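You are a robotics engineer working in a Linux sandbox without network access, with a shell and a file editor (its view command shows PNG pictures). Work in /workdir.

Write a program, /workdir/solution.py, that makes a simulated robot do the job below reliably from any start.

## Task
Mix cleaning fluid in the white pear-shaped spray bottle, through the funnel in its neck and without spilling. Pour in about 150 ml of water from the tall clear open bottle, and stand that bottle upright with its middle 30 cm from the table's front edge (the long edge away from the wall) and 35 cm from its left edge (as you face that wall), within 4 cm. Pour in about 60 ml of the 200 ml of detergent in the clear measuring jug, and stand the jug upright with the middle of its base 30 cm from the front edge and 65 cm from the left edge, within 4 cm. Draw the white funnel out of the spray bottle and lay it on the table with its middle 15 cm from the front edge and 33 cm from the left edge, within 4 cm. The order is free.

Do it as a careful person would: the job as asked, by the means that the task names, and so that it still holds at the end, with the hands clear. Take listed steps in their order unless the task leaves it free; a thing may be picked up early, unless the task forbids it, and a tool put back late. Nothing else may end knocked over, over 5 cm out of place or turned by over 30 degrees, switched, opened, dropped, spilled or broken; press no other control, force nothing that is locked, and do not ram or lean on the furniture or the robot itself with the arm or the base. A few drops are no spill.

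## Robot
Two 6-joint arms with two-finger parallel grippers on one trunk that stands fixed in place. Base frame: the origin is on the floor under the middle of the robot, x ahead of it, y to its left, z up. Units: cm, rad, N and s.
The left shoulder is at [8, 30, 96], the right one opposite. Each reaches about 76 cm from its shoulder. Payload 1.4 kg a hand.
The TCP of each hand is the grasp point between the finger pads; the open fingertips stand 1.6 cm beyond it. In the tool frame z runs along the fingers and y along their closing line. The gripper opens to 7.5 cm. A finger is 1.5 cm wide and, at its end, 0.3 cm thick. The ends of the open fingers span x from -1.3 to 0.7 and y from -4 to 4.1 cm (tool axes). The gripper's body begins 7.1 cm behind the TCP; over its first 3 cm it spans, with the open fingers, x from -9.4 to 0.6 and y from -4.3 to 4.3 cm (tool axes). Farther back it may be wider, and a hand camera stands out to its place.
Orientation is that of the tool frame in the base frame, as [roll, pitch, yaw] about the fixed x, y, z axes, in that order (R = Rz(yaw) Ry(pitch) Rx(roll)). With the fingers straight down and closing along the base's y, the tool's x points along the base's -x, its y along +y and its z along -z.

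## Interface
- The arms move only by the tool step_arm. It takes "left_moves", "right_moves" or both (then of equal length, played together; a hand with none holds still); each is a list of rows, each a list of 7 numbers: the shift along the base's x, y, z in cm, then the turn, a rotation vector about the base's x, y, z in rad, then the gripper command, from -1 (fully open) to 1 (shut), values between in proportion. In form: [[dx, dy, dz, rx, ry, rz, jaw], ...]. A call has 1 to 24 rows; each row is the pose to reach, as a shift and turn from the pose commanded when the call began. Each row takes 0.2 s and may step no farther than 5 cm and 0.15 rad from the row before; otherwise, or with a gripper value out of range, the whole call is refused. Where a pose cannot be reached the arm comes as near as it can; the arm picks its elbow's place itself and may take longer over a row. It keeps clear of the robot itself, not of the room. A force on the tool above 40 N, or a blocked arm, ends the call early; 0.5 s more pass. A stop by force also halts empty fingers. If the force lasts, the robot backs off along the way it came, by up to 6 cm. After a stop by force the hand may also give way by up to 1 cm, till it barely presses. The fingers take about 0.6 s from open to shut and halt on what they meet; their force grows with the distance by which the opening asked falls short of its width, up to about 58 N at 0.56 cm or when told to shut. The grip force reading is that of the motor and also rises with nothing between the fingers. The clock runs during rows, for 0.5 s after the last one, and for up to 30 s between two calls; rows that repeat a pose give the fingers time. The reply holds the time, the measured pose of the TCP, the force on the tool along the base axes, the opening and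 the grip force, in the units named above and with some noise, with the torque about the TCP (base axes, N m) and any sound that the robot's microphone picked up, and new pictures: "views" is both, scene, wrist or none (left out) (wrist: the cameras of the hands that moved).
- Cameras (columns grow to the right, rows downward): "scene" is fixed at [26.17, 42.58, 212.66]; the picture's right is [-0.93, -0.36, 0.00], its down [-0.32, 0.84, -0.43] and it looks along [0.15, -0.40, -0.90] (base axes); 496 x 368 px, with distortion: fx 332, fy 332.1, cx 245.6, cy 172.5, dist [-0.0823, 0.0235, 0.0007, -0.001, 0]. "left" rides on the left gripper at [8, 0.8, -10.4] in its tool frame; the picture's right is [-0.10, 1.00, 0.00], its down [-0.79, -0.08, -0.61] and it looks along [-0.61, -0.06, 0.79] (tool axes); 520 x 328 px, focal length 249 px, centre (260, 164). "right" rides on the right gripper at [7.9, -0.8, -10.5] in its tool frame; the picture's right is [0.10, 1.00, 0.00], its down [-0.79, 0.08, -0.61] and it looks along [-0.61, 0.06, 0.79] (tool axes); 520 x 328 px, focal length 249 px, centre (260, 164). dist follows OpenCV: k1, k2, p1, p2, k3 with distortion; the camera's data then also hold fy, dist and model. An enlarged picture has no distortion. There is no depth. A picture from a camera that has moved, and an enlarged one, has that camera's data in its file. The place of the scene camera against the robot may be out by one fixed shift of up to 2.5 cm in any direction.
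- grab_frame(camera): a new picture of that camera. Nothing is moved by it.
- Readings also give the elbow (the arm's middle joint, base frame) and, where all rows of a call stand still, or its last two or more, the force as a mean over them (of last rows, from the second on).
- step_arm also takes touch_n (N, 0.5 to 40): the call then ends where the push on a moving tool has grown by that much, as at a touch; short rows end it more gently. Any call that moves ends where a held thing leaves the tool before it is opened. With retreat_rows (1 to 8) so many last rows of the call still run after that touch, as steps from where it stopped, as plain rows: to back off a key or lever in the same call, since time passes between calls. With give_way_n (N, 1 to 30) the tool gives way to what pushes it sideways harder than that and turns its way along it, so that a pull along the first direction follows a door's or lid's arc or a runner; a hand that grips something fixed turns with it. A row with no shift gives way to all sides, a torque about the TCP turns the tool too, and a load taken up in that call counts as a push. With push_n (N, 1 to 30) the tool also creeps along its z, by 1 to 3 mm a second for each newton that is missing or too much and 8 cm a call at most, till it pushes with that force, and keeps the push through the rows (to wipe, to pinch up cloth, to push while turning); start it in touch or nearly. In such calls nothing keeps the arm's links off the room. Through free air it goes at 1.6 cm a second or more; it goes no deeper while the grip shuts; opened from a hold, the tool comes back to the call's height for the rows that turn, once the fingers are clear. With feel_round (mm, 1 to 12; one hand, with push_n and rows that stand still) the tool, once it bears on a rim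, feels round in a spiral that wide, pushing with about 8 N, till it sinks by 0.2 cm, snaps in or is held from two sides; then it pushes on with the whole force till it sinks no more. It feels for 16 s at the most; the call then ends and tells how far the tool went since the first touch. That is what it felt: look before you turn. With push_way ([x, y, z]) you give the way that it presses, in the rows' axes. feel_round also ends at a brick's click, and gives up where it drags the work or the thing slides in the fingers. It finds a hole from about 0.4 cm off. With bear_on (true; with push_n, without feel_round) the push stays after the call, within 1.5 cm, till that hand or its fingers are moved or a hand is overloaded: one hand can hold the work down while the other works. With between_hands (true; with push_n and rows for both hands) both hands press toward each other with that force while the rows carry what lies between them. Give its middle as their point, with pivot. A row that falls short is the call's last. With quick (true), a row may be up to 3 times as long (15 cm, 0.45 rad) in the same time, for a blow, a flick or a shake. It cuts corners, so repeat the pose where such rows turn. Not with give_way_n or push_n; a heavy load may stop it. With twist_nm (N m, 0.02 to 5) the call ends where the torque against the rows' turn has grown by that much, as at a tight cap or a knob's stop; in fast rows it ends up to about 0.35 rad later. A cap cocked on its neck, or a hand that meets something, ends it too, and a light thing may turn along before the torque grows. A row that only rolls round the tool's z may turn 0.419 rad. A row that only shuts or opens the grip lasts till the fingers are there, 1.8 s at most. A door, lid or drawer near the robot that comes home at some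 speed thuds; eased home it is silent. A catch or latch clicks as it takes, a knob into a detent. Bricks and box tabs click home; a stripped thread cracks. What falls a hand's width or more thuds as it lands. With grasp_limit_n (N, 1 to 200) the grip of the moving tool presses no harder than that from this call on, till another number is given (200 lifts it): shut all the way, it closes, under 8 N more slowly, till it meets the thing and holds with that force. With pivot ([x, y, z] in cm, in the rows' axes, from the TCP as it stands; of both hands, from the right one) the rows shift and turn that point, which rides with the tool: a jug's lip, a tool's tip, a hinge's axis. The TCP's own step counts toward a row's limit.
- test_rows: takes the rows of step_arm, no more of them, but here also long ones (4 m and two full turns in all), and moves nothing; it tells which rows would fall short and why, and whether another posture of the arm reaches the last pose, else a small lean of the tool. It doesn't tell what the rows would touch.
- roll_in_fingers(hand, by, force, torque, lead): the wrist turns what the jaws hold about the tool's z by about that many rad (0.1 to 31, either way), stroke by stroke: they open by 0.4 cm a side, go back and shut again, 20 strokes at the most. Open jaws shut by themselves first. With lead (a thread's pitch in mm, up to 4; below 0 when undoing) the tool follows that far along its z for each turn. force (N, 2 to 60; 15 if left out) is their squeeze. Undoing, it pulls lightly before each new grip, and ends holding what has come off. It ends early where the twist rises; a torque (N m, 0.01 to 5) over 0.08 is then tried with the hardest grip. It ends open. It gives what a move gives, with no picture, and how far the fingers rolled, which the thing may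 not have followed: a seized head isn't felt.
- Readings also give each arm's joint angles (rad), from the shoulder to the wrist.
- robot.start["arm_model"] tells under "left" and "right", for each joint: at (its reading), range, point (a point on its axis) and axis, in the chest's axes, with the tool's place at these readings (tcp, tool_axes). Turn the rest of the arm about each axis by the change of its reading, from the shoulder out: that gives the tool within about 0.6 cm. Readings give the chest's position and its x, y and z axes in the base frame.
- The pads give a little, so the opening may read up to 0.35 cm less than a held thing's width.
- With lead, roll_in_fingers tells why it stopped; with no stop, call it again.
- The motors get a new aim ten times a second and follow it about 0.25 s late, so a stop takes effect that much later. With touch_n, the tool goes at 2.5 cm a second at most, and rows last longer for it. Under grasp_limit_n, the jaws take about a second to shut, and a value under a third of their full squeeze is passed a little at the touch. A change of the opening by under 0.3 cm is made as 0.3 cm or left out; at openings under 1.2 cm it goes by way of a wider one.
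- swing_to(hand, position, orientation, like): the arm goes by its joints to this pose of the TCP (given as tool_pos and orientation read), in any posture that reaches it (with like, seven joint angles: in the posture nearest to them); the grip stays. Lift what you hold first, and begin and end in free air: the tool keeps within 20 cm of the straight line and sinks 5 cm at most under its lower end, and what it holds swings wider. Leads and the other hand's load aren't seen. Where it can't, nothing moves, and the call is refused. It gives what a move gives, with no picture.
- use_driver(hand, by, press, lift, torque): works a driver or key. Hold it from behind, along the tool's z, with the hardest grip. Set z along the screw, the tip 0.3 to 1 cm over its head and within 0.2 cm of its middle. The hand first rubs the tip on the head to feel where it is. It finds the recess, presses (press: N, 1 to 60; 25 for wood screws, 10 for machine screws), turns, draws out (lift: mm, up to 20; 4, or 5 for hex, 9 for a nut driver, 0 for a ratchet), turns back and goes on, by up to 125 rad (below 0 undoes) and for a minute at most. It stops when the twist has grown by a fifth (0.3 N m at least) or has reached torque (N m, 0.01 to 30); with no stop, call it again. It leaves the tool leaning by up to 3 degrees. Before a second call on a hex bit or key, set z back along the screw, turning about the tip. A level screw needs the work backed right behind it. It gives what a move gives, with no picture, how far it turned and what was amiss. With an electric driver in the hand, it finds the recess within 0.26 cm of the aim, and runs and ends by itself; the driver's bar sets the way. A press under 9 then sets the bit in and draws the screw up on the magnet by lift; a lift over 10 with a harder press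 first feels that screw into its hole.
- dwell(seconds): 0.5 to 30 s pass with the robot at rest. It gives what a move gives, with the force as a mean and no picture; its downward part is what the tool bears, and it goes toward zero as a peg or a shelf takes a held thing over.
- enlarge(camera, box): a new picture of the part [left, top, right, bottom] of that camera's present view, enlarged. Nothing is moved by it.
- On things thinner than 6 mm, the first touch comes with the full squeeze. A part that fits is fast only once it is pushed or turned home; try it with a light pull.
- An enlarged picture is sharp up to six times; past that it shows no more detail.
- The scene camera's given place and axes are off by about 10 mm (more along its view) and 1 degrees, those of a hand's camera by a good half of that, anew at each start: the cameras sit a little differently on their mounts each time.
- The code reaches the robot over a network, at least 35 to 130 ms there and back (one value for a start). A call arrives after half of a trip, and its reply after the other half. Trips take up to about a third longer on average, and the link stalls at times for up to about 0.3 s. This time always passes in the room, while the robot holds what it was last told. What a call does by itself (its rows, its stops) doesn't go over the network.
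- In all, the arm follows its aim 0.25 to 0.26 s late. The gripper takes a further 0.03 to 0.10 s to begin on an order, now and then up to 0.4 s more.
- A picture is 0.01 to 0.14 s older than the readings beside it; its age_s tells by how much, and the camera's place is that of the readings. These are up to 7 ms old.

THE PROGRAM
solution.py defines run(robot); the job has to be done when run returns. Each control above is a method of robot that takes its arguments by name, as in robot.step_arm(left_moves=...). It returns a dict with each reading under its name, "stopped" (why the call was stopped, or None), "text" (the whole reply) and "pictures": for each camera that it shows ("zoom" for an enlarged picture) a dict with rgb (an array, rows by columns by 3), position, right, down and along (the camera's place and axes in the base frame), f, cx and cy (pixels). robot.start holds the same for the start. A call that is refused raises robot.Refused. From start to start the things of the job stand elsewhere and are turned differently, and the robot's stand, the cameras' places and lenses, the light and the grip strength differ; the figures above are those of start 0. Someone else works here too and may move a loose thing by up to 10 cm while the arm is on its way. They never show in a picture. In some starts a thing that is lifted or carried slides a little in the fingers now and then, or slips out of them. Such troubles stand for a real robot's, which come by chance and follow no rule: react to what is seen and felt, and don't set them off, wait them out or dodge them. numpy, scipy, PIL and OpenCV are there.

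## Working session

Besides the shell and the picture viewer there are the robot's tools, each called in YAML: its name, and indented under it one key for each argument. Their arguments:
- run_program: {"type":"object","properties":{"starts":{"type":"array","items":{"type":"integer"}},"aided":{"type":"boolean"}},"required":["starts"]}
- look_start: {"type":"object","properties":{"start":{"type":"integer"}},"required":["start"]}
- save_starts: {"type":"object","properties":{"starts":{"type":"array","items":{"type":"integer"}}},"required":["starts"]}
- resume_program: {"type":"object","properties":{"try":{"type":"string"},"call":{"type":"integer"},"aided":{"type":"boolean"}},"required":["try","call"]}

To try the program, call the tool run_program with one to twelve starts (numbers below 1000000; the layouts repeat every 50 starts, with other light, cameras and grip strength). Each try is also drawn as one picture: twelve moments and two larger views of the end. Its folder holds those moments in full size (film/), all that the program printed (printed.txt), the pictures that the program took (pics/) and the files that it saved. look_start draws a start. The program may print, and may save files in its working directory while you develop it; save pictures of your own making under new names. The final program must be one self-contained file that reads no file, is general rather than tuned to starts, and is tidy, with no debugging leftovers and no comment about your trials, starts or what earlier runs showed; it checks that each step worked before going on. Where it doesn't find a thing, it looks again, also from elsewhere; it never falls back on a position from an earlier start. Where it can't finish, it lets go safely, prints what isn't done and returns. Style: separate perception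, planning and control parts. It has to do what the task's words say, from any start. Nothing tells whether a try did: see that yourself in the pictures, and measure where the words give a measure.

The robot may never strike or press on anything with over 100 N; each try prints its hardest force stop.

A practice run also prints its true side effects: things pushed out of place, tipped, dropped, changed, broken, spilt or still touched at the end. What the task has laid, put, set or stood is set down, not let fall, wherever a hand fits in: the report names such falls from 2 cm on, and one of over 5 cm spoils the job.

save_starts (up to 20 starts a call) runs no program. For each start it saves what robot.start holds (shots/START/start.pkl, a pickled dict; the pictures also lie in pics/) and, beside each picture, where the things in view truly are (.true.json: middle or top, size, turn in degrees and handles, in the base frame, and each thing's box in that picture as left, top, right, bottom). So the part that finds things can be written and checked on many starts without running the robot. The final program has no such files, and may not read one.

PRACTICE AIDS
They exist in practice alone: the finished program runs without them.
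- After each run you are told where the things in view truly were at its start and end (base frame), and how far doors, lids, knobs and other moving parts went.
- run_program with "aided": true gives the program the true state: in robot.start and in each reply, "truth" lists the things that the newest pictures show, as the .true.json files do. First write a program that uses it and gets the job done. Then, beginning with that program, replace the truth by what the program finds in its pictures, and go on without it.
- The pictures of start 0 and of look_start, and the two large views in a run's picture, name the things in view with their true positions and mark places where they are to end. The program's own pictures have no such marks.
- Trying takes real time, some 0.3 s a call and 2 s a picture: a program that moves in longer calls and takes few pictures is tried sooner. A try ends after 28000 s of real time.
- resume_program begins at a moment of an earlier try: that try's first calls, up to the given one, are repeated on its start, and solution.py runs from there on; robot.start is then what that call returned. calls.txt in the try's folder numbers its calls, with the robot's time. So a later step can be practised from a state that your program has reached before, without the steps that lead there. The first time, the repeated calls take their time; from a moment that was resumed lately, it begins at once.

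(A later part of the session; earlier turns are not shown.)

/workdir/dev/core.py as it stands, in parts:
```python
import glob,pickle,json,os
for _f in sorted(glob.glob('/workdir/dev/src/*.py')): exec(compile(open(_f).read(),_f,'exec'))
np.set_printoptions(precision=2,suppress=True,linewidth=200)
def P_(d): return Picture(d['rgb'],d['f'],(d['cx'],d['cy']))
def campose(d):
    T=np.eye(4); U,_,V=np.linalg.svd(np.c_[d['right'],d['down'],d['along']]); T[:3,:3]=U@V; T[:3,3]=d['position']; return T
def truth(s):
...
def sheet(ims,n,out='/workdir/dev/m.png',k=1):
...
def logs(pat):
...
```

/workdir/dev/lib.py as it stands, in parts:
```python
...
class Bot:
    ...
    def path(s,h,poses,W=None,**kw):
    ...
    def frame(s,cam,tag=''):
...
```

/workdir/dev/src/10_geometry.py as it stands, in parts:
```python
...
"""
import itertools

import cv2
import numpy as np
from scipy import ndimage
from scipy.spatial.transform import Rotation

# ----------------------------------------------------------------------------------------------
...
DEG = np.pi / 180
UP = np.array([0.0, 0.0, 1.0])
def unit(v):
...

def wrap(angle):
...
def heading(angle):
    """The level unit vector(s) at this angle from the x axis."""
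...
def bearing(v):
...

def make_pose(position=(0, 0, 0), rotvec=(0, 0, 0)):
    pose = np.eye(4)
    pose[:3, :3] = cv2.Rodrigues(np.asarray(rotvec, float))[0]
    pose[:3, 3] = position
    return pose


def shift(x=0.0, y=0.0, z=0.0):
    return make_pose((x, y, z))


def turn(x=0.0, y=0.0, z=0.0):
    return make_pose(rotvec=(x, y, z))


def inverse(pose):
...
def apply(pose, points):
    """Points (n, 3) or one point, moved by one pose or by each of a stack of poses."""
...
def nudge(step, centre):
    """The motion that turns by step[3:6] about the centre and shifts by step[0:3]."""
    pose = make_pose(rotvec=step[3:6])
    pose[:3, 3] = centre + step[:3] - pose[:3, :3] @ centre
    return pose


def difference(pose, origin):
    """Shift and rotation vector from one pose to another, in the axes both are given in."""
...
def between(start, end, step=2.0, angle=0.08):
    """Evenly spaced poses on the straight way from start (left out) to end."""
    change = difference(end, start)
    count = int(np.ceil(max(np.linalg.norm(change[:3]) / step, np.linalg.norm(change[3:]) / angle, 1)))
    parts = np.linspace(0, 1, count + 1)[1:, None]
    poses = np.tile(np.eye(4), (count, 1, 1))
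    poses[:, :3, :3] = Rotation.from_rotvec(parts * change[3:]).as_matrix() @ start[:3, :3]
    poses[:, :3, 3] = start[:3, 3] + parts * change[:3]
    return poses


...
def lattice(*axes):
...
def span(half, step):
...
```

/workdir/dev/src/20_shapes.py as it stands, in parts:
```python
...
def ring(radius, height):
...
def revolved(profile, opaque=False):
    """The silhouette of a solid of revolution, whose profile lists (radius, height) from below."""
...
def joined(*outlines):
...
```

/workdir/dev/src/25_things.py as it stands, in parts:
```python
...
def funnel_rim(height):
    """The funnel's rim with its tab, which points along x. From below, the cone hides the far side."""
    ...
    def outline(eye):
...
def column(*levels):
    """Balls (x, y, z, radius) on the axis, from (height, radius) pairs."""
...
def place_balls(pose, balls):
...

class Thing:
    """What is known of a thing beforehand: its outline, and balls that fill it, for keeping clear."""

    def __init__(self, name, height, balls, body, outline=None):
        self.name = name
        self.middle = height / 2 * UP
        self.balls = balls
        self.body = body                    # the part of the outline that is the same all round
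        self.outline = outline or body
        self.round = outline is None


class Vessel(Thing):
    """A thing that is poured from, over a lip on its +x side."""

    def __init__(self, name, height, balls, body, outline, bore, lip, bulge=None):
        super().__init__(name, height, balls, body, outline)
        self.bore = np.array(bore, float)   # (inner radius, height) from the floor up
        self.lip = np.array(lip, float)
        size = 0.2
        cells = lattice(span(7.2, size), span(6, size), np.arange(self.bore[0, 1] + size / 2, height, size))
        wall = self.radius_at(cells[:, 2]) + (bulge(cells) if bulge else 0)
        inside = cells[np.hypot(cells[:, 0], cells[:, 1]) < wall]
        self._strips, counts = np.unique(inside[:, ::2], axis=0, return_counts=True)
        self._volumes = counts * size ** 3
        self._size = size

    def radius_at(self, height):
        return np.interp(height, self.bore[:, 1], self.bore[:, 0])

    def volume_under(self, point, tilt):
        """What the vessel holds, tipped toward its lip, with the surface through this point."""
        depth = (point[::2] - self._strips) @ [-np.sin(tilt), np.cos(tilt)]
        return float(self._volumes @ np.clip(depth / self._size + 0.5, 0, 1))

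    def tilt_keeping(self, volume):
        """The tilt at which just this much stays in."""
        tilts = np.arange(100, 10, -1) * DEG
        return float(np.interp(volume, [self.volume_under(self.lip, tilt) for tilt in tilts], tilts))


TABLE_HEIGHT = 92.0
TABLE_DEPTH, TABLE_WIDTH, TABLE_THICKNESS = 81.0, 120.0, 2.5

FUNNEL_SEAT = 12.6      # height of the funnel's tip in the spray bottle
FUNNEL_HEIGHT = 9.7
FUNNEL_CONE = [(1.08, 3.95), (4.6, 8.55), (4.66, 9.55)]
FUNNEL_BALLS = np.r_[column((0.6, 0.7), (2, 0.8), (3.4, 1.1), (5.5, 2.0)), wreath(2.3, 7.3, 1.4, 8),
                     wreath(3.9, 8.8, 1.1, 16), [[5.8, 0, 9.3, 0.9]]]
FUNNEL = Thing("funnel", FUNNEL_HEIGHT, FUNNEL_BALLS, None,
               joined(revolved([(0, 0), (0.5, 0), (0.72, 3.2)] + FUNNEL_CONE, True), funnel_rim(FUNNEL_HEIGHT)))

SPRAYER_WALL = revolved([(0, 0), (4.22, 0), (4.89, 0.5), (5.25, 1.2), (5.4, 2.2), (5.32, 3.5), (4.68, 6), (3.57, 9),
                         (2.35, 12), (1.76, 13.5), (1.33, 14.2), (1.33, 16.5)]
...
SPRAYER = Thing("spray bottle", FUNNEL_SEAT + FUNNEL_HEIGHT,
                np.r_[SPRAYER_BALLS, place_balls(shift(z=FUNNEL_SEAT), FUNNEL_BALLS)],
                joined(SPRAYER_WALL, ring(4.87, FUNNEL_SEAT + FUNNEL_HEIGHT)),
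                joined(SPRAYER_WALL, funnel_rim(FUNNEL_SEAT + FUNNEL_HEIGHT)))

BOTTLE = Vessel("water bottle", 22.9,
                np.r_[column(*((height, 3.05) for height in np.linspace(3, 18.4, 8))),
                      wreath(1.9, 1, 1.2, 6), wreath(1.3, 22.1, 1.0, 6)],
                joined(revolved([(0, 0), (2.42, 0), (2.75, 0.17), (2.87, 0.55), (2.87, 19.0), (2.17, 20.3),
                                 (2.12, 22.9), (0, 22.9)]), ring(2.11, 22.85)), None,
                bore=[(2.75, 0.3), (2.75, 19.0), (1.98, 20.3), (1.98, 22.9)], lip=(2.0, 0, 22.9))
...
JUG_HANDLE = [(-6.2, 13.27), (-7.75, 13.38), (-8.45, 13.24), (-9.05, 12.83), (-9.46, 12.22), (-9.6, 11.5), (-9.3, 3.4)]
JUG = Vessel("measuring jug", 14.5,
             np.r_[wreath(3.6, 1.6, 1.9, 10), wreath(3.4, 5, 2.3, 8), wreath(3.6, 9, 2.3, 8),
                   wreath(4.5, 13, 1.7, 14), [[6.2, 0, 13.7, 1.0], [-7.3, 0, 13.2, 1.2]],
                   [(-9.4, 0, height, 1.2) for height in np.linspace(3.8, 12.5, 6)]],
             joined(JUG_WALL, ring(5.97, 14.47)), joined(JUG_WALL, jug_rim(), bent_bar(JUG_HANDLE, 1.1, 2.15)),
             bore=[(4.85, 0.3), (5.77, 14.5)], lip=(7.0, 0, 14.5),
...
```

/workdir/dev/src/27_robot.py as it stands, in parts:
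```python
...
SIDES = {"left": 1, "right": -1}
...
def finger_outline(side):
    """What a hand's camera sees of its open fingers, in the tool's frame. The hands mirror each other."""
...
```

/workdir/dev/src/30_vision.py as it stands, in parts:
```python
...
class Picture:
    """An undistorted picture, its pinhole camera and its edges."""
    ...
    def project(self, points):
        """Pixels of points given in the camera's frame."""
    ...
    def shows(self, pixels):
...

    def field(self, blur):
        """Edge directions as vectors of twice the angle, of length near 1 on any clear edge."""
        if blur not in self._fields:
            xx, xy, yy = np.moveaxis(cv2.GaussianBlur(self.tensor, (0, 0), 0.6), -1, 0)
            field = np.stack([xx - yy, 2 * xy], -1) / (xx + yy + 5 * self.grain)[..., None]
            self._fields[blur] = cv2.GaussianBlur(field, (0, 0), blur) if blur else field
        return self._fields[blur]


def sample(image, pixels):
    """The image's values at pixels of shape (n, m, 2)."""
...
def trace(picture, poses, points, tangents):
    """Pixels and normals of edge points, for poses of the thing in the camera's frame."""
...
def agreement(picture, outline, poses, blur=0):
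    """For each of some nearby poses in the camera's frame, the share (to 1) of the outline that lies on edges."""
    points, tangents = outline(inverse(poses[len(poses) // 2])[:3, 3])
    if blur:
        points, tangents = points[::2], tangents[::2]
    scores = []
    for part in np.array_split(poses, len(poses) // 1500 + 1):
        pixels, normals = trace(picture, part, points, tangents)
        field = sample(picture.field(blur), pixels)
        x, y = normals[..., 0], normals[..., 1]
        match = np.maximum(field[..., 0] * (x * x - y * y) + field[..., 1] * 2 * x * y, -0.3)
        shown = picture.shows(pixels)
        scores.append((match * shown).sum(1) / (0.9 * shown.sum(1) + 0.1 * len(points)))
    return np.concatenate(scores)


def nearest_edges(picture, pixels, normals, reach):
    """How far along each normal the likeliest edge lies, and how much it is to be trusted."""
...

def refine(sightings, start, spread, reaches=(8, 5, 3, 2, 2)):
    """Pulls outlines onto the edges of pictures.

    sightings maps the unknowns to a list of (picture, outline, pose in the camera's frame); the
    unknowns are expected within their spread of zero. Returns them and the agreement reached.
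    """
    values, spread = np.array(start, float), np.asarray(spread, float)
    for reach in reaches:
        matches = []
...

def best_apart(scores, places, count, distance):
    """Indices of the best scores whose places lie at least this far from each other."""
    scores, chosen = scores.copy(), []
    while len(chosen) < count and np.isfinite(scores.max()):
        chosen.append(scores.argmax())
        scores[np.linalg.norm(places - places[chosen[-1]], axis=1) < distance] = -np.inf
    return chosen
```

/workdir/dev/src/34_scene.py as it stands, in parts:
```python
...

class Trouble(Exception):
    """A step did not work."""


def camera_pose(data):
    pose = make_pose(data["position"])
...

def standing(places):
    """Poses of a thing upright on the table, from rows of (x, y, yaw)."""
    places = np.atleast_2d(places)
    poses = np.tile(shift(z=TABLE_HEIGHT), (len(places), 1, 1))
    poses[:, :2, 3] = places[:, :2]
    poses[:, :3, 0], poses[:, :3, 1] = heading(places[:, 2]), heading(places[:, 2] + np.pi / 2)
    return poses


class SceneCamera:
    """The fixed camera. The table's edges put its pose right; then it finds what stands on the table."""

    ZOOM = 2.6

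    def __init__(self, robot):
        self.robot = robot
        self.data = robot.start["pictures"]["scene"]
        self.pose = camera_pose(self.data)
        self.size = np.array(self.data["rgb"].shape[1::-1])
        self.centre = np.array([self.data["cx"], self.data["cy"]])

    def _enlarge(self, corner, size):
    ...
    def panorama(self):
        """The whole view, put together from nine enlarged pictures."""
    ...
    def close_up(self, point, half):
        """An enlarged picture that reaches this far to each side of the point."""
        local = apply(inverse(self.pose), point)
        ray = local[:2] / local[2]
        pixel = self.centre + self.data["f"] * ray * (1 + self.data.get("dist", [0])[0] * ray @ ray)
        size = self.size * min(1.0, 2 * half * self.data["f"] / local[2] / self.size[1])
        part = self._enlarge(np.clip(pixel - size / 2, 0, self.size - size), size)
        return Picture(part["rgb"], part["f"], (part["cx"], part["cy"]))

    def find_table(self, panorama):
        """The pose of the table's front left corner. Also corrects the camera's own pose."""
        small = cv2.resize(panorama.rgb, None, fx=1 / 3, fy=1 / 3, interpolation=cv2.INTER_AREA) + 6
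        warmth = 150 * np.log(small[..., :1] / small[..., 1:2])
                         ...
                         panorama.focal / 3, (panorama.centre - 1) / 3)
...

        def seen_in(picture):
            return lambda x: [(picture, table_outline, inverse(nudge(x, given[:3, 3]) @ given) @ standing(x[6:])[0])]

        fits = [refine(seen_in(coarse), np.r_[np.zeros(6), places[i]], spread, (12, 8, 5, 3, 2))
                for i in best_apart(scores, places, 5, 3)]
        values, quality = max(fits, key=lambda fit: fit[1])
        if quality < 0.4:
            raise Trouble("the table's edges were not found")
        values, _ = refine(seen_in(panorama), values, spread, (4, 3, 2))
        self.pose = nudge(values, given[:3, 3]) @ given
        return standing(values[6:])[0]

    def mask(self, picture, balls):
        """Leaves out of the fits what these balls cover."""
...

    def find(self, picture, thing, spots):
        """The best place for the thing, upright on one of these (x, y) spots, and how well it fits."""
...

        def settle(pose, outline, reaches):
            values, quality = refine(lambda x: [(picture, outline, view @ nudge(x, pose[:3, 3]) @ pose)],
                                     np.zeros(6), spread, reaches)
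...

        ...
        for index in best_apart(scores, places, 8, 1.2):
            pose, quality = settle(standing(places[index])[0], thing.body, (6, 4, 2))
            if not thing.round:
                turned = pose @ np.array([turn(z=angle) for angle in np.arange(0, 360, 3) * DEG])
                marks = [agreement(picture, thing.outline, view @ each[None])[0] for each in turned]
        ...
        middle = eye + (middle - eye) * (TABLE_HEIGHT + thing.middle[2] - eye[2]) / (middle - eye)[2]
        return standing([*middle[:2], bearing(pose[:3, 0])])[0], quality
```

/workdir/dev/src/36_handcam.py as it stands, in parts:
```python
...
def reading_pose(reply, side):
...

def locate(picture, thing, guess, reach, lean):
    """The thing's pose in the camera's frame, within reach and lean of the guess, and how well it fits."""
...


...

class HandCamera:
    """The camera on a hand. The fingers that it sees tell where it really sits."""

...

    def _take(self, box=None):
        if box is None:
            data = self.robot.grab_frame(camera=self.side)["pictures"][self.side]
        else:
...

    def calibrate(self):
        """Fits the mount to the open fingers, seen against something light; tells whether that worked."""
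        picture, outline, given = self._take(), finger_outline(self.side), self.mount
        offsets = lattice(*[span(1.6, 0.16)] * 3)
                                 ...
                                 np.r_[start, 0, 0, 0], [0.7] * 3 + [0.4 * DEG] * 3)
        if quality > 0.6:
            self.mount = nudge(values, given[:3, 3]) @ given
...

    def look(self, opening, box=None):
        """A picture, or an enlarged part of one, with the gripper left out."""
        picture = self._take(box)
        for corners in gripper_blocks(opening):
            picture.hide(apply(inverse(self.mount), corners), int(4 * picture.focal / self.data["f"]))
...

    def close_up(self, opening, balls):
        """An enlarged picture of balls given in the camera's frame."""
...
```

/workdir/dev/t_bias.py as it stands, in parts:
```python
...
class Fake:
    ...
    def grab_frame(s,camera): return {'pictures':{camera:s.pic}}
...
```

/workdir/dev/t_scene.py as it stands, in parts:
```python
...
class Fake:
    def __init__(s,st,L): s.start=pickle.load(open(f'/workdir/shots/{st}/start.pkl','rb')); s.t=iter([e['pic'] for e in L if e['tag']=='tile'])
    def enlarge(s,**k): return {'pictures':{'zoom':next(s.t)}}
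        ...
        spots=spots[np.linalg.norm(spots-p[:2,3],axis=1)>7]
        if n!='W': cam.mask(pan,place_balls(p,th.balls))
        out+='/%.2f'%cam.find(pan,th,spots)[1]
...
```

```bash
cd /workdir
python - <<'E'
import re
p='/workdir/dev/src/10_geometry.py'; s=open(p).read()
s=s.replace('''import itertools

import cv2
import numpy as np
from scipy import ndimage
from scipy.spatial.transform import Rotation
''','''from collections import namedtuple

import cv2
import numpy as np
from scipy import ndimage
from scipy.sparse.csgraph import dijkstra
from scipy.spatial.distance import cdist
from scipy.spatial.transform import Rotation, Slerp


class Trouble(Exception):
    """A step did not work."""

''')
s=s.replace('''def make_pose(position=(0, 0, 0), rotvec=(0, 0, 0)):
    pose = np.eye(4)
    pose[:3, :3] = cv2.Rodrigues(np.asarray(rotvec, float))[0]
    pose[:3, 3] = position
    return pose


def shift(x=0.0, y=0.0, z=0.0):
    return make_pose((x, y, z))


def turn(x=0.0, y=0.0, z=0.0):
    return make_pose(rotvec=(x, y, z))
''','''def dot(a, b):
    return (a * b).sum(-1)


def make_pose(position=(0, 0, 0), rotvec=(0, 0, 0)):
    """One pose, or a stack of them."""
    position, rotvec = np.broadcast_arrays(position, rotvec)
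    pose = np.tile(np.eye(4), position.shape[:-1] + (1, 1))
    turns = Rotation.from_rotvec(np.array(rotvec, float).reshape(-1, 3)).as_matrix()
    pose[..., :3, :3], pose[..., :3, 3] = turns.reshape(position.shape + (3,)), position
    return pose


def shift(x=0.0, y=0.0, z=0.0):
    return make_pose(np.stack(np.broadcast_arrays(x, y, z), -1))


def turn(x=0.0, y=0.0, z=0.0):
    return make_pose(rotvec=np.stack(np.broadcast_arrays(x, y, z), -1))
''')
s=s.replace('''    pose = make_pose(rotvec=step[3:6])
    pose[:3, 3] = centre + step[:3] - pose[:3, :3] @ centre
    return pose
''','''    return make_pose(centre + step[..., :3], step[..., 3:6]) @ make_pose(-centre)
''')
s=s.replace('''    poses = np.tile(np.eye(4), (count, 1, 1))
    poses[:, :3, :3] = Rotation.from_rotvec(parts * change[3:]).as_matrix() @ start[:3, :3]
    poses[:, :3, 3] = start[:3, 3] + parts * change[:3]
    return poses
''','''    return nudge(parts * change, start[:3, 3]) @ start
''')
open(p,'w').write(s)

p='/workdir/dev/src/30_vision.py'; s=open(p).read()
s=s[:s.index('def refine')]+'''def refine(picture, outline, pose_of, start, spread, reaches=(8, 5, 3, 2, 2)):
    """Pulls an outline onto the edges of a picture.

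    pose_of maps unknowns to the outline's pose in the camera's frame; they are expected within
    their spread of zero. Returns the unknowns and the agreement reached.
    """
    values, spread = np.array(start, float), np.asarray(spread, float)
    for reach in reaches:
        pose = pose_of(values)
        points, tangents = outline(inverse(pose)[:3, 3])
        pixels, normals = trace(picture, pose, points, tangents)
        offsets, trust = nearest_edges(picture, pixels, normals, reach)
        varied = picture.project(apply(pose_of(values + 0.01 * np.diag(spread)), points))
        slopes = dot(varied - pixels, normals) / 0.01
        step = np.zeros(len(values))
        for _ in range(4):
            weights = trust / (1 + ((step @ slopes - offsets) / (0.4 * reach)) ** 2) / (1.5 + 0.3 * reach) ** 2
            weighted = slopes * weights
            step = np.linalg.solve(weighted @ slopes.T + np.eye(len(values)), weighted @ offsets - values / spread)
        values += step * spread
    return values, agreement(picture, outline, pose_of(values)[None])[0]


'''+s[s.index('def best_apart'):]+'''

def fit(picture, outline, pose_of, spread, count=8000):
    """Like refine, but first searches all over the spread for where to start."""
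    draws = np.r_[np.zeros((1, len(spread))), np.random.default_rng(0).normal(0, 1.2, (count, len(spread)))]
    poses = pose_of(draws * spread)
    scores = agreement(picture, outline, poses, 2.5) - 0.001 * dot(draws, draws)
    middle = outline(inverse(poses[0])[:3, 3])[0].mean(0)
    fits = [refine(picture, outline, pose_of, draws[index] * spread, spread, (10, 7, 5, 3, 2, 2))
            for index in best_apart(scores, apply(poses, middle), 6, 0.6)]
    return max(fits, key=lambda each: each[1] - 0.002 * np.sum((each[0] / spread) ** 2))
'''
s=s.replace('''outline(inverse(poses[len(poses) // 2])[:3, 3])''','''outline(inverse(poses[::len(poses) // 50 + 1])[:, :3, 3].mean(0))''')
s=s.replace('''    def field(self''','''    def hide_balls(self, balls):
        """Leaves out of all fits what lies behind balls, given in the camera's frame."""
        balls = balls[balls[:, 2] > 1.5 * balls[:, 3]]
        for pixel, radius in zip(self.project(balls[:, :3]), self.focal * balls[:, 3] / balls[:, 2]):
            cv2.circle(self.hidden, (int(pixel[0]), int(pixel[1])), int(radius), 1, -1)

    def field(self''')
open(p,'w').write(s)

p='/workdir/dev/src/34_scene.py'; s=open(p).read()
s=s.replace('''class Trouble(Exception):
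    """A step did not work."""


''','')
s=s[:s.index('def standing')]+s[s.index('class SceneCamera'):]
s=s.replace('''        def seen_in(picture):
            return lambda x: [(picture, table_outline, inverse(nudge(x, given[:3, 3]) @ given) @ standing(x[6:])[0])]

        fits = [refine(seen_in(coarse), ''','''        def pose_of(values):
            return inverse(nudge(values, given[:3, 3]) @ given) @ standing(values[..., 6:])

        fits = [refine(coarse, table_outline, pose_of, ''').replace('refine(seen_in(panorama), ','refine(panorama, table_outline, pose_of, ')
s=s.replace('standing(values[6:])[0]','standing(values[6:])').replace('standing(places[index])[0]','standing(places[index])').replace('0])])[0], quality','0])]), quality')
s=s[:s.index('    def mask(')]+s[s.index('    def find(self'):]
s=s.replace('refine(lambda x: [(picture, outline, view @ nudge(x, pose[:3, 3]) @ pose)],','refine(picture, outline, lambda step: view @ nudge(step, pose[:3, 3]) @ pose,')
s=s.replace('pose @ np.array([turn(z=angle) for angle in np.arange(0, 360, 3) * DEG])','pose @ turn(z=np.arange(0, 360, 3) * DEG)').replace('lambda fit: fit[1]','lambda each: each[1]')
open(p,'w').write(s)

p='/workdir/dev/src/25_things.py'; s=open(p).read()
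s+='''

def standing(places):
    """The pose(s) of a thing upright on the table, from (x, y, yaw)."""
    x, y, yaw = np.moveaxis(np.asarray(places, float), -1, 0)
    return shift(x, y, TABLE_HEIGHT) @ turn(z=yaw)
'''
open(p,'w').write(s)
s=open('/workdir/dev/t_scene.py').read().replace('cam.mask(pan,place_balls(p,th.balls))','pan.hide_balls(place_balls(V@p,th.balls))')
open('/workdir/dev/t_scene.py','w').write(s)
E
cat >> dev/src/27_robot.py <<'E'


SHOULDER = np.array([6.0, 30.0, 96.0])      # on the left arm's first axis
SHOULDER_OFFSET, UPPER_ARM, FOREARM, WRIST_LINK, ELBOW_KINK = 2.0, 26.4, 25.23, 7.4, 0.24
WRIST = np.array([-4.4, 0.0, -16.62])       # where the last two axes meet, in the tool's frame
JOINT_RANGES = np.array([(-2.0, 2.0), (-1.536, 1.536), (0.0, 3.054), (-1.536, 1.536), (-1.536, 1.536), (-2.059, 2.059)])
STIFFNESS = np.array([8000, 8000, 8000, 1000, 1000, 1000.0])    # N cm / rad


def shoulder_of(side):
    return SHOULDER * [1, SIDES[side], 1]


def joints_for(side, poses):
    """The joint angles for poses of the tool, and the room (rad) that they leave; under 0 is out of reach."""
    x, z = poses[..., :3, 0], poses[..., :3, 2]
    wrist = apply(poses, WRIST) - shoulder_of(side)
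    swing = bearing(wrist)
    out, across = heading(swing), heading(swing + np.pi / 2)
    rise = np.arctan2(z[..., 2], dot(z, out))
    under = np.sin(rise)[..., None] * out - np.cos(rise)[..., None] * UP
    far = dot(wrist, out) - SHOULDER_OFFSET - WRIST_LINK * np.cos(rise)
    high = wrist[..., 2] - WRIST_LINK * np.sin(rise)
    bend = np.arccos(np.clip((far ** 2 + high ** 2 - UPPER_ARM ** 2 - FOREARM ** 2) / (2 * UPPER_ARM * FOREARM), -1, 1))
    lean = np.arctan2(far, high) - np.arctan2(FOREARM * np.sin(bend), UPPER_ARM + FOREARM * np.cos(bend))
    joints = np.stack([swing, lean, bend + ELBOW_KINK, np.pi / 2 - lean - bend - ELBOW_KINK - rise,
                       np.arcsin(np.clip(dot(z, across), -1, 1)),
                       np.arctan2(dot(np.cross(under, x), z), dot(under, x))], -1)
    room = np.minimum(joints - JOINT_RANGES[:, 0], JOINT_RANGES[:, 1] - joints).min(-1)
    return joints, np.minimum(room, (UPPER_ARM + FOREARM - np.hypot(far, high)) / 15)


def skeleton(side, joints):
    """For joint angles: a point on each axis, each axis, and the tool's pose."""
    swing, lean, elbow, nod, wave, roll = np.moveaxis(joints, -1, 0)
    first = make_pose(shoulder_of(side)) @ turn(z=swing)
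    second = first @ shift(SHOULDER_OFFSET) @ turn(y=lean)
    third = second @ shift(z=UPPER_ARM) @ turn(y=elbow - ELBOW_KINK)
    fourth = third @ shift(z=FOREARM) @ turn(y=nod + ELBOW_KINK)
    fifth = fourth @ shift(z=WRIST_LINK) @ turn(x=-wave)
    points = np.stack([frame[..., :3, 3] for frame in (first, second, third, fourth, fifth, fifth)], -2)
    axes = np.stack([first[..., :3, 2], *[first[..., :3, 1]] * 3, -fifth[..., :3, 0], fifth[..., :3, 2]], -2)
    return points, axes, fifth @ turn(z=roll) @ make_pose(-WRIST)


def sag(side, joints, load):
    """How far the joints give under a load: (x, y, z) in the tool's frame, and the weight."""
    points, axes, tool = skeleton(side, joints)
    centre = (tool @ make_pose(load[..., :3]))[..., None, :3, 3]
    return load[..., 3:] * dot(axes, np.cross(centre - points, -UP)) / STIFFNESS


def hand_balls(opening):
    finger = np.array([(-0.3, 0, 0.4, 1.2), (-1.2, 0, -2, 1.8), (-1, 0.4, -5, 2.0), (-4.3, 0.4, -5.5, 2.0),
                       (-7.6, 0.2, -7.3, 2.0)]) + [0, opening / 2, 0, 0]
    half = np.r_[finger, [(-1.2, 2.6, -8.3, 2.3), (-4.4, 2.6, -8.3, 2.3), (-7.4, 2.6, -8.3, 2.2)]]
    motor = [(-4.4, 0, -11.5, 3.4), (-4.4, 0, -16, 4.2), (-8.5, 0, -16.6, 3.5)]
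    camera = [(1.5, 0, -12.2, 2.0), (5.3, 0, -12.2, 1.8), (9.1, 0, -11.7, 1.8)]
    return np.r_[half, half * [1, -1, 1, 1], motor, camera]


def arm_balls(side, joints):
    """Balls that fill the links of an arm, without its hand."""
    points = skeleton(side, joints)[0]
    shares = np.linspace(0.2, 1, 5)[:, None]
    centres = np.concatenate([points[..., k, None, :] * (1 - shares) + points[..., k + 1, None, :] * shares
                              for k in (1, 2)], -2)
    radii = np.array([5, 5, 5, 5.5, 7.5, 7, 6, 5, 4.5, 4.5])[:, None]
    return np.concatenate([centres, np.broadcast_to(radii, centres[..., :1].shape)], -1)
E
cat > /tmp/tt.py <<'E'
import sys,time; sys.path.insert(0,'/workdir/dev')
import core
from core import *
class Fake:
    def __init__(s,st,L): s.start=pickle.load(open(f'/workdir/shots/{st}/start.pkl','rb')); s.t=iter([e['pic'] for e in L if e['tag']=='tile'])
    def enlarge(s,**k): return {'pictures':{'zoom':next(s.t)}}
D=[]
for s,L in logs('010*'):
    cam=SceneCamera(Fake(s,L)); D.append((s,cam,cam.panorama(),{e['tag']:P_(e['pic']) for e in L if e['tag'] in('W','S','J')}))
for dims in[(81,120,2.5),(81,120,1.8),(81,120,1.2),(80.6,120,1.8),(81,120.6,1.8),(81,119.4,1.8),(81.4,120,1.8)]:
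    core.TABLE_DEPTH,core.TABLE_WIDTH,core.TABLE_THICKNESS=dims; E=[];Q=[]
    for s,cam,pan,P in D:
        T=cam.find_table(pan); tr=truth(s); et=T[:2,3]+[dims[0]/2,-dims[1]/2]-tr['T'][:2]; Q.append((agreement(pan,table_outline,(inverse(cam.pose)@T)[None])[0],cam.pose[2,3]-cam.data['position'][2]))
        for n,th in(('S',SPRAYER),('J',JUG),('W',BOTTLE)):
            p,q=cam.find(P[n],th,tr[n][:2,3]+et+lattice(span(1.5,.3),span(1.5,.3))); d=p[:2,3]-tr[n][:2,3]-et; E.append([*d,d[1]*np.sign(cam.pose[1,3])])
    print(dims,np.mean(E,0),np.std(E,0),np.abs(E).max(0),np.mean(Q,0))
E
python /tmp/tt.py
```

```text
(81, 120, 2.5) [-0.14  0.19  0.44] [0.18 0.51 0.32] [0.6  0.98 0.98] [ 0.76 -0.79]
(81, 120, 1.8) [-0.12  0.2   0.31] [0.14 0.38 0.3 ] [0.44 0.86 0.86] [ 0.76 -0.74]
(81, 120, 1.2) [-0.11  0.18  0.19] [0.12 0.28 0.28] [0.38 0.75 0.75] [ 0.77 -0.7 ]
(80.6, 120, 1.8) [-0.04  0.18  0.46] [0.18 0.6  0.43] [0.55 1.39 1.39] [ 0.74 -1.31]
(81, 120.6, 1.8) [-0.14  0.24  0.43] [0.18 0.56 0.43] [0.63 1.19 1.19] [ 0.74 -0.8 ]
(81, 119.4, 1.8) [-0.11  0.13  0.16] [0.15 0.22 0.2 ] [0.55 0.54 0.54] [ 0.78 -0.66]
(81.4, 120, 1.8) [-0.23  0.18  0.13] [0.14 0.18 0.22] [0.65 0.52 0.52] [ 0.78 -0.14]
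```

```bash
cd /workdir && sed -i 's/^for dims in.*/for dims in[(81,119,1.8),(81,119,1.2),(81.3,119.4,1.6),(80.6,118.5,1.8),(80,118,1.5),(81.6,120,1.4),(81,119,2.3)]:/' /tmp/tt.py && python /tmp/tt.py; cat > /tmp/v.py <<'E'
exec(open('/tmp/tt.py').read().split('for dims')[0])
ims=[]
for s,cam,pan,P in D:
    T=cam.find_table(pan)
    G=lattice(np.arange(81,0,-.33),np.arange(0,-120,-.33),[0]).reshape(246,-1,3)
    top=sample(pan.rgb,pan.project(apply(inverse(cam.pose)@T,G)))
    ims.append((np.clip(top/np.median(top)/5,0,1)**.7*255).astype('u1')[:,:,::-1])
sheet(ims,4)
E
python /tmp/v.py
```

```text
(81, 119, 1.8) [-0.11  0.08  0.07] [0.17 0.2  0.2 ] [0.64 0.46 0.46] [ 0.78 -0.57]
(81, 119, 1.2) [-0.1   0.06 -0.04] [0.14 0.22 0.22] [0.5 0.6 0.6] [ 0.78 -0.51]
(81.3, 119.4, 1.6) [-0.19  0.11  0.01] [0.16 0.15 0.19] [0.68 0.45 0.45] [ 0.78 -0.15]
(80.6, 118.5, 1.8) [-0.01  0.03  0.12] [0.18 0.28 0.26] [0.53 0.59 0.59] [ 0.78 -1.1 ]
(80, 118, 1.5) [ 0.16 -0.02  0.2 ] [0.16 0.45 0.4 ] [0.59 1.14 1.14] [ 0.78 -1.93]
(81.6, 120, 1.4) [-0.27  0.17 -0.03] [0.13 0.17 0.24] [0.66 0.55 0.55] [0.78 0.22]
(81, 119, 2.3) [-0.12  0.08  0.17] [0.2  0.25 0.2 ] [0.76 0.56 0.56] [ 0.78 -0.62]
```

View /workdir/dev/m.png

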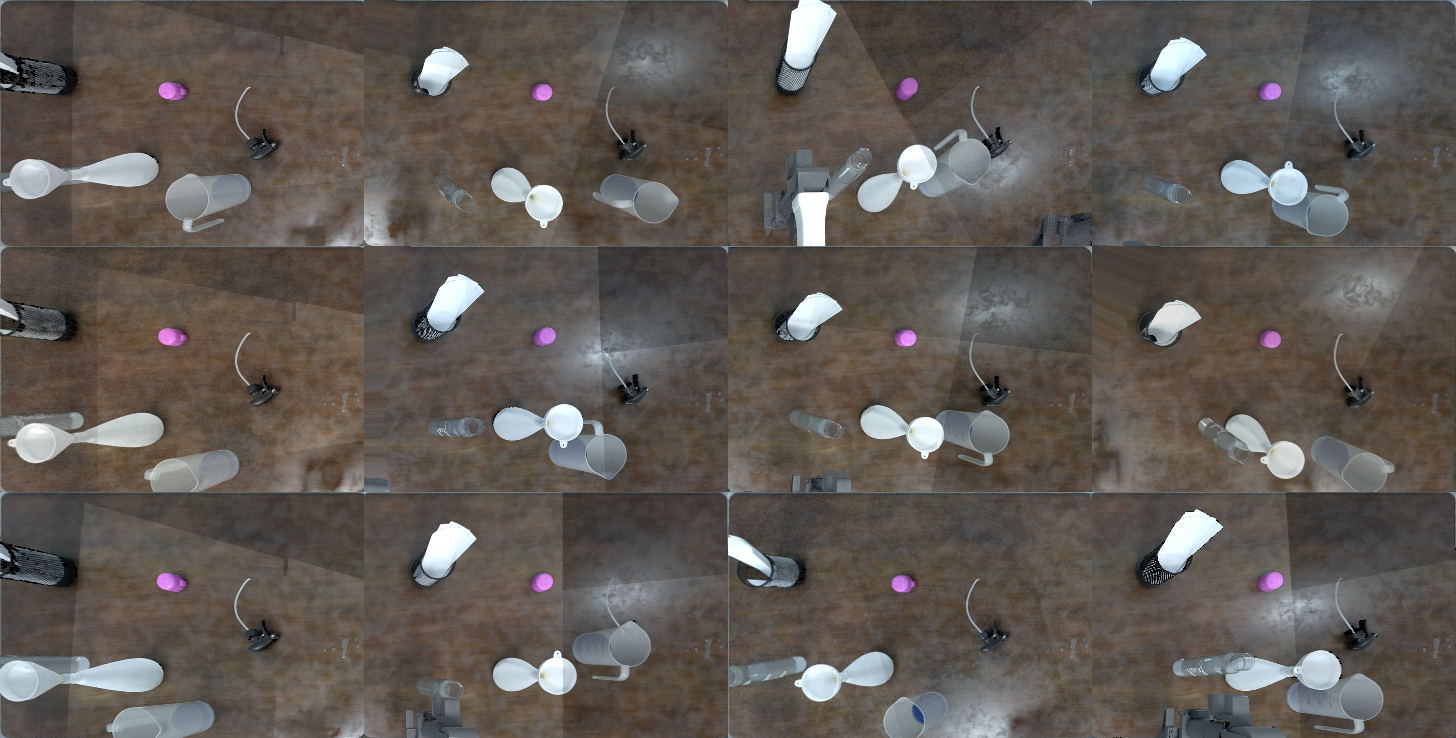

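```bash
cd /workdir && python - <<'E'
p='/workdir/dev/src/25_things.py'; s=open(p).read()
s=s.replace('81.0, 120.0, 2.5','81.3, 119.4, 1.6')
a=s.index('class Thing:'); b=s.index('TABLE_HEIGHT =')
s=s[:a]+'''class Thing:
    """What is known of a thing beforehand: its outline, its weight, and balls that fill it, for keeping clear."""

    def __init__(self, name, height, weight, balls, body, outline=None):
        self.name = name
        self.middle = height / 2 * UP
        self.weight = weight
        self.balls = balls
        self.body = body                    # the part of the outline that is the same all round
        self.outline = outline or body
        self.round = outline is None

    def load(self, volume=0.0, tilt=0.0):
        """Its centre of gravity and its weight."""
        return np.r_[self.middle, self.weight]


class Vessel(Thing):
    """A thing that is poured from, over a lip on its +x side."""

    CELL = 0.25

    def __init__(self, name, height, weight, balls, body, outline, bore, lip, bulge=None):
        super().__init__(name, height, weight, balls, body, outline)
        self.bore = np.array(bore, float)   # (inner radius, height) from the floor up
        self.lip = np.array(lip, float)
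        heights = np.arange(self.bore[0, 1] + self.CELL / 2, height, self.CELL)
        cells = lattice(span(7.5, self.CELL), span(6, self.CELL), heights)
        wall = np.interp(cells[:, 2], self.bore[:, 1], self.bore[:, 0]) + (bulge(cells) if bulge else 0)
        shares = np.clip((wall - np.hypot(cells[:, 0], cells[:, 1])) / self.CELL + 0.5, 0, 1)
        self.cells, self.volumes = cells[shares > 0], shares[shares > 0] * self.CELL ** 3

    def volume_under(self, point, up):
        """What the vessel holds with the surface through this point; both are given in its own frame."""
        return float(self.volumes @ np.clip((point - self.cells) @ up / self.CELL + 0.5, 0, 1))

    def tilt_keeping(self, volume):
        """The tilt toward the lip at which just this much stays in."""
        tilts = np.arange(100, 10, -2) * DEG
        return float(np.interp(volume, [self.volume_under(self.lip, up) for up in turn(y=tilts)[:, 2, :3]], tilts))

    def filled(self, volume, up):
        """The cells that this much liquid fills, from the lowest to the highest."""
        order = np.argsort(self.cells @ up)
        return self.cells[order[:np.searchsorted(np.cumsum(self.volumes[order]), volume) + 1]]

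    def load(self, volume=0.0, tilt=0.0):
        liquid = LIQUID_WEIGHT * volume
        centre = self.filled(volume, turn(y=tilt)[2, :3]).mean(0)
        return np.r_[(self.weight * self.middle + liquid * centre) / (self.weight + liquid), self.weight + liquid]


LIQUID_WEIGHT = 0.0099  # N / ml
'''+s[b:]
s=s.replace('Thing("funnel", FUNNEL_HEIGHT, ','Thing("funnel", FUNNEL_HEIGHT, 0.2, ')
a=s.index('SPRAYER_WALL ='); b=s.index('BOTTLE = ')
s=s[:a]+'''PEAR = [(0, 0), (4.22, 0), (4.89, 0.5), (5.25, 1.2), (5.4, 2.2), (5.32, 3.5), (4.68, 6), (3.57, 9), (2.35, 12),
        (1.76, 13.5), (1.33, 14.2), (1.33, 16.5)]
BARE_SPRAYER = Thing("spray bottle", 16.5, 0.5, column((3, 5.6), (7, 4.3), (10, 3.2), (12.8, 2.2), (15.3, 1.7)),
                     joined(revolved(PEAR, True), ring(1.3, 16.5)))
SPRAYER_WALL = revolved(PEAR + [(radius, height + FUNNEL_SEAT) for radius, height in FUNNEL_CONE], True)
SPRAYER_TOP = FUNNEL_SEAT + FUNNEL_HEIGHT
SPRAYER = Thing("spray bottle with the funnel", SPRAYER_TOP, 0.7,
                np.r_[BARE_SPRAYER.balls, place_balls(shift(z=FUNNEL_SEAT), FUNNEL_BALLS)],
                joined(SPRAYER_WALL, ring(4.87, SPRAYER_TOP)), joined(SPRAYER_WALL, funnel_rim(SPRAYER_TOP)))

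'''+s[b:]
s=s.replace('Vessel("water bottle", 22.9,','Vessel("water bottle", 22.9, 0.6,').replace('Vessel("measuring jug", 14.5,','Vessel("measuring jug", 14.5, 1.75,')
open(p,'w').write(s)

p='/workdir/dev/src/36_handcam.py'; s=open(p).read()
s=s[:s.index('def locate')]+s[s.index('class HandCamera'):]
a=s.index('        picture, outline, given ='); b=s.index('        if quality > 0.6')
s=s[:a]+'''        given = self.mount
        values, quality = fit(self._take(), finger_outline(self.side),
                              lambda step: inverse(nudge(step, given[:3, 3]) @ given), [0.6] * 3 + [0.4 * DEG] * 3)
'''+s[b:]
s=s.replace('''    def look(self, opening, box=None):
        """A picture, or an enlarged part of one, with the gripper left out."""
        picture = self._take(box)
''','''    def _mask(self, picture, opening):
''').replace('''    def close_up(self''','''    def covers(self, points):
        """Which points, given in the tool's frame, would be in view past the open fingers."""
        picture = self._mask(as_picture(self.data), FULL_OPENING)
        return picture.shows(picture.project(apply(inverse(self.mount), points)))

    def look(self, opening, box=None):
        """A picture, or an enlarged part of one, with the gripper left out."""
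        return self._mask(self._take(box), opening)

    def close_up(self''')
a=s.index('            data = self.robot.grab'); b=s.index('    def calibrate')
s=s[:a]+'''            return as_picture(self.robot.grab_frame(camera=self.side)["pictures"][self.side])
        return as_picture(self.robot.enlarge(camera=self.side, box=box)["pictures"]["zoom"])

'''+s[b:]
open(p,'w').write(s)

p='/workdir/dev/src/34_scene.py'; s=open(p).read()
s=s.replace('''class SceneCamera''','''def as_picture(data):
    return Picture(data["rgb"], data["f"], (data["cx"], data["cy"]))


class SceneCamera''').replace('''        part = self._enlarge(np.clip(pixel - size / 2, 0, self.size - size), size)
        return Picture(part["rgb"], part["f"], (part["cx"], part["cy"]))
''','''        return as_picture(self._enlarge(np.clip(pixel - size / 2, 0, self.size - size), size))
''')
s+='''
    def find_clutter(self, panorama, table):
        """Balls over whatever else lies on the table, which is told by its sharp edges."""
        cell = 2.5
        cells = apply(table, lattice(np.arange(4, 60, cell), np.arange(4 - TABLE_WIDTH, -3, cell), [2.0]))
        pixels = panorama.project(apply(inverse(self.pose), cells[:, None] + lattice(span(1, 0.25), span(1, 0.25), [0])))
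        shades = np.log(cv2.GaussianBlur(panorama.rgb, (0, 0), 1) + 8)
        sharp = cv2.morphologyEx(shades, cv2.MORPH_GRADIENT, np.ones((5, 5))).max(2)
        taken = ((sample(sharp, pixels) > 0.55) & panorama.shows(pixels)).mean(1) > 0.2
        return np.c_[cells[taken], np.full(taken.sum(), cell)]
'''
open(p,'w').write(s)
E
cat > dev/src/38_world.py <<'E'
# ----------------------------------------------------------------------------------------------
# Perception: where everything is
#
# Places are kept in the scene camera's frame. Each arm has a bias that leads from its readings to
# that frame; it is renewed whenever the hand's camera sees a thing whose place is known.
# ----------------------------------------------------------------------------------------------

SURE = {SPRAYER: 0.62, BARE_SPRAYER: 0.55, JUG: 0.55, BOTTLE: 0.42, FUNNEL: 0.5}    # fits better than this are trusted


def moved(pose, origin):
    return float(np.linalg.norm(pose[:3, 3] - origin[:3, 3]))


class World:
    """The table, the things on it, and the looks that keep their places up to date."""

    def __init__(self, robot, arms):
        self.scene = SceneCamera(robot)
        self.arms = arms
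        self.table = None
        self.places = {}
        self.clutter = np.zeros((0, 4))

    def balls(self, *but):
        """Balls that fill the things and the arms, but for those named."""
        return np.concatenate([place_balls(place, thing.balls) for thing, place in self.places.items() if thing not in but]
                              + [arm.balls() for arm in self.arms if arm not in but])

    def _hide_others(self, picture, camera, point, *but):
        """Leaves out of the picture whatever is in front of the point."""
        balls = place_balls(inverse(camera), self.balls(*but))
        picture.hide_balls(balls[np.linalg.norm(balls[:, :3], axis=1) < np.linalg.norm(point - camera[:3, 3])])

    def survey(self, things):
        """Looks the whole table over for these things."""
        panorama = self.scene.panorama()
        if self.table is None:
            self.table = self.scene.find_table(panorama)
        view = inverse(self.scene.pose)
        spots = apply(self.table, lattice(np.arange(1, 50, 0.5), np.arange(-110, -2, 0.5), [0]))[:, :2]
        for thing in things:
            self.places.pop(thing, None)
        for thing in things:
            panorama.hide_balls(place_balls(view, self.balls()))
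            for place in self.places.values():
                spots = spots[np.linalg.norm(spots - place[:2, 3], axis=1) > 7]
            self.refresh(thing, self.scene.find(panorama, thing, spots)[0], 2)
        panorama.hide_balls(place_balls(view, self.balls() + [0, 0, 0, 2.5]))
        self.clutter = self.scene.find_clutter(panorama, self.table)

    def refresh(self, thing, guess=None, reach=12):
        """Looks closely for a standing thing, around where it was; tells whether it was seen."""
        guess = self.places[thing] if guess is None else guess
        middle = apply(guess, thing.middle)
        for half in sorted({2, reach}):
            picture = self.scene.close_up(middle, 14 + half)
            self._hide_others(picture, self.scene.pose, guess[:3, 3], thing)
            place, quality = self.scene.find(picture, thing, middle[:2] + lattice(span(half, 0.35), span(half, 0.35)))
            if quality > SURE[thing]:
                self.places[thing] = make_pose(place[:3, 3] - guess[:3, 3]) @ guess if thing.round else place
                return True
        return False

    def refresh_all(self):
        """Looks at all standing things again; returns the farthest that one has moved."""
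        before = dict(self.places)
        for thing in before:
            if thing is not FUNNEL:
                self.refresh(thing)
        return max(moved(self.places[thing], place) for thing, place in before.items())

    def sight(self, arm, thing, enlarged=False):
        """Looks at a standing thing from the hand; returns how far it was from where the arm expected it."""
        expected = inverse(arm.pose) @ self.places[thing]
        confirmed = self.refresh(thing)
        place, reading, bias = self.places[thing], arm.reading, arm.bias * [1, 1, 0.6, 1, 1, 1]
        spread = ([0.9, 0.9, 0.5] + [1.3 * DEG] * 3 if arm.sightings > 1 else [2.5, 2.5, 0.6] + [2.8 * DEG] * 3) + [2 * DEG]

        def pose_of(values):
            hand = nudge(bias + values[..., :6], reading[:3, 3]) @ reading
            return inverse(hand @ arm.camera.mount) @ place @ turn(z=values[..., 6])

        values = self._fit_from(arm, thing, pose_of, spread, enlarged)
        drift = values[:3] * [1, 1, 0] * (not confirmed and arm.sightings > 1)
        self.places[thing] = make_pose(-drift) @ place @ turn(z=values[6])
        arm.bias = bias + values[:6] - np.r_[drift, 0, 0, 0]
        arm.sightings += 1
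        for other in self.arms:
            if not other.sightings:
                other.bias[:2] = arm.bias[:2]
        return moved(inverse(arm.pose) @ self.places[thing], expected)

    def _fit_from(self, arm, thing, pose_of, spread, enlarged):
        """Fits unknowns to what a hand's camera shows of the thing."""
        camera = arm.pose @ arm.camera.mount
        middle = apply(camera @ pose_of(np.zeros(len(spread))), thing.middle)
        picture = arm.camera.look(arm.opening)
        self._hide_others(picture, camera, middle, thing, arm)
        values, quality = fit(picture, thing.outline, pose_of, spread)
        if quality < SURE[thing] - 0.08:
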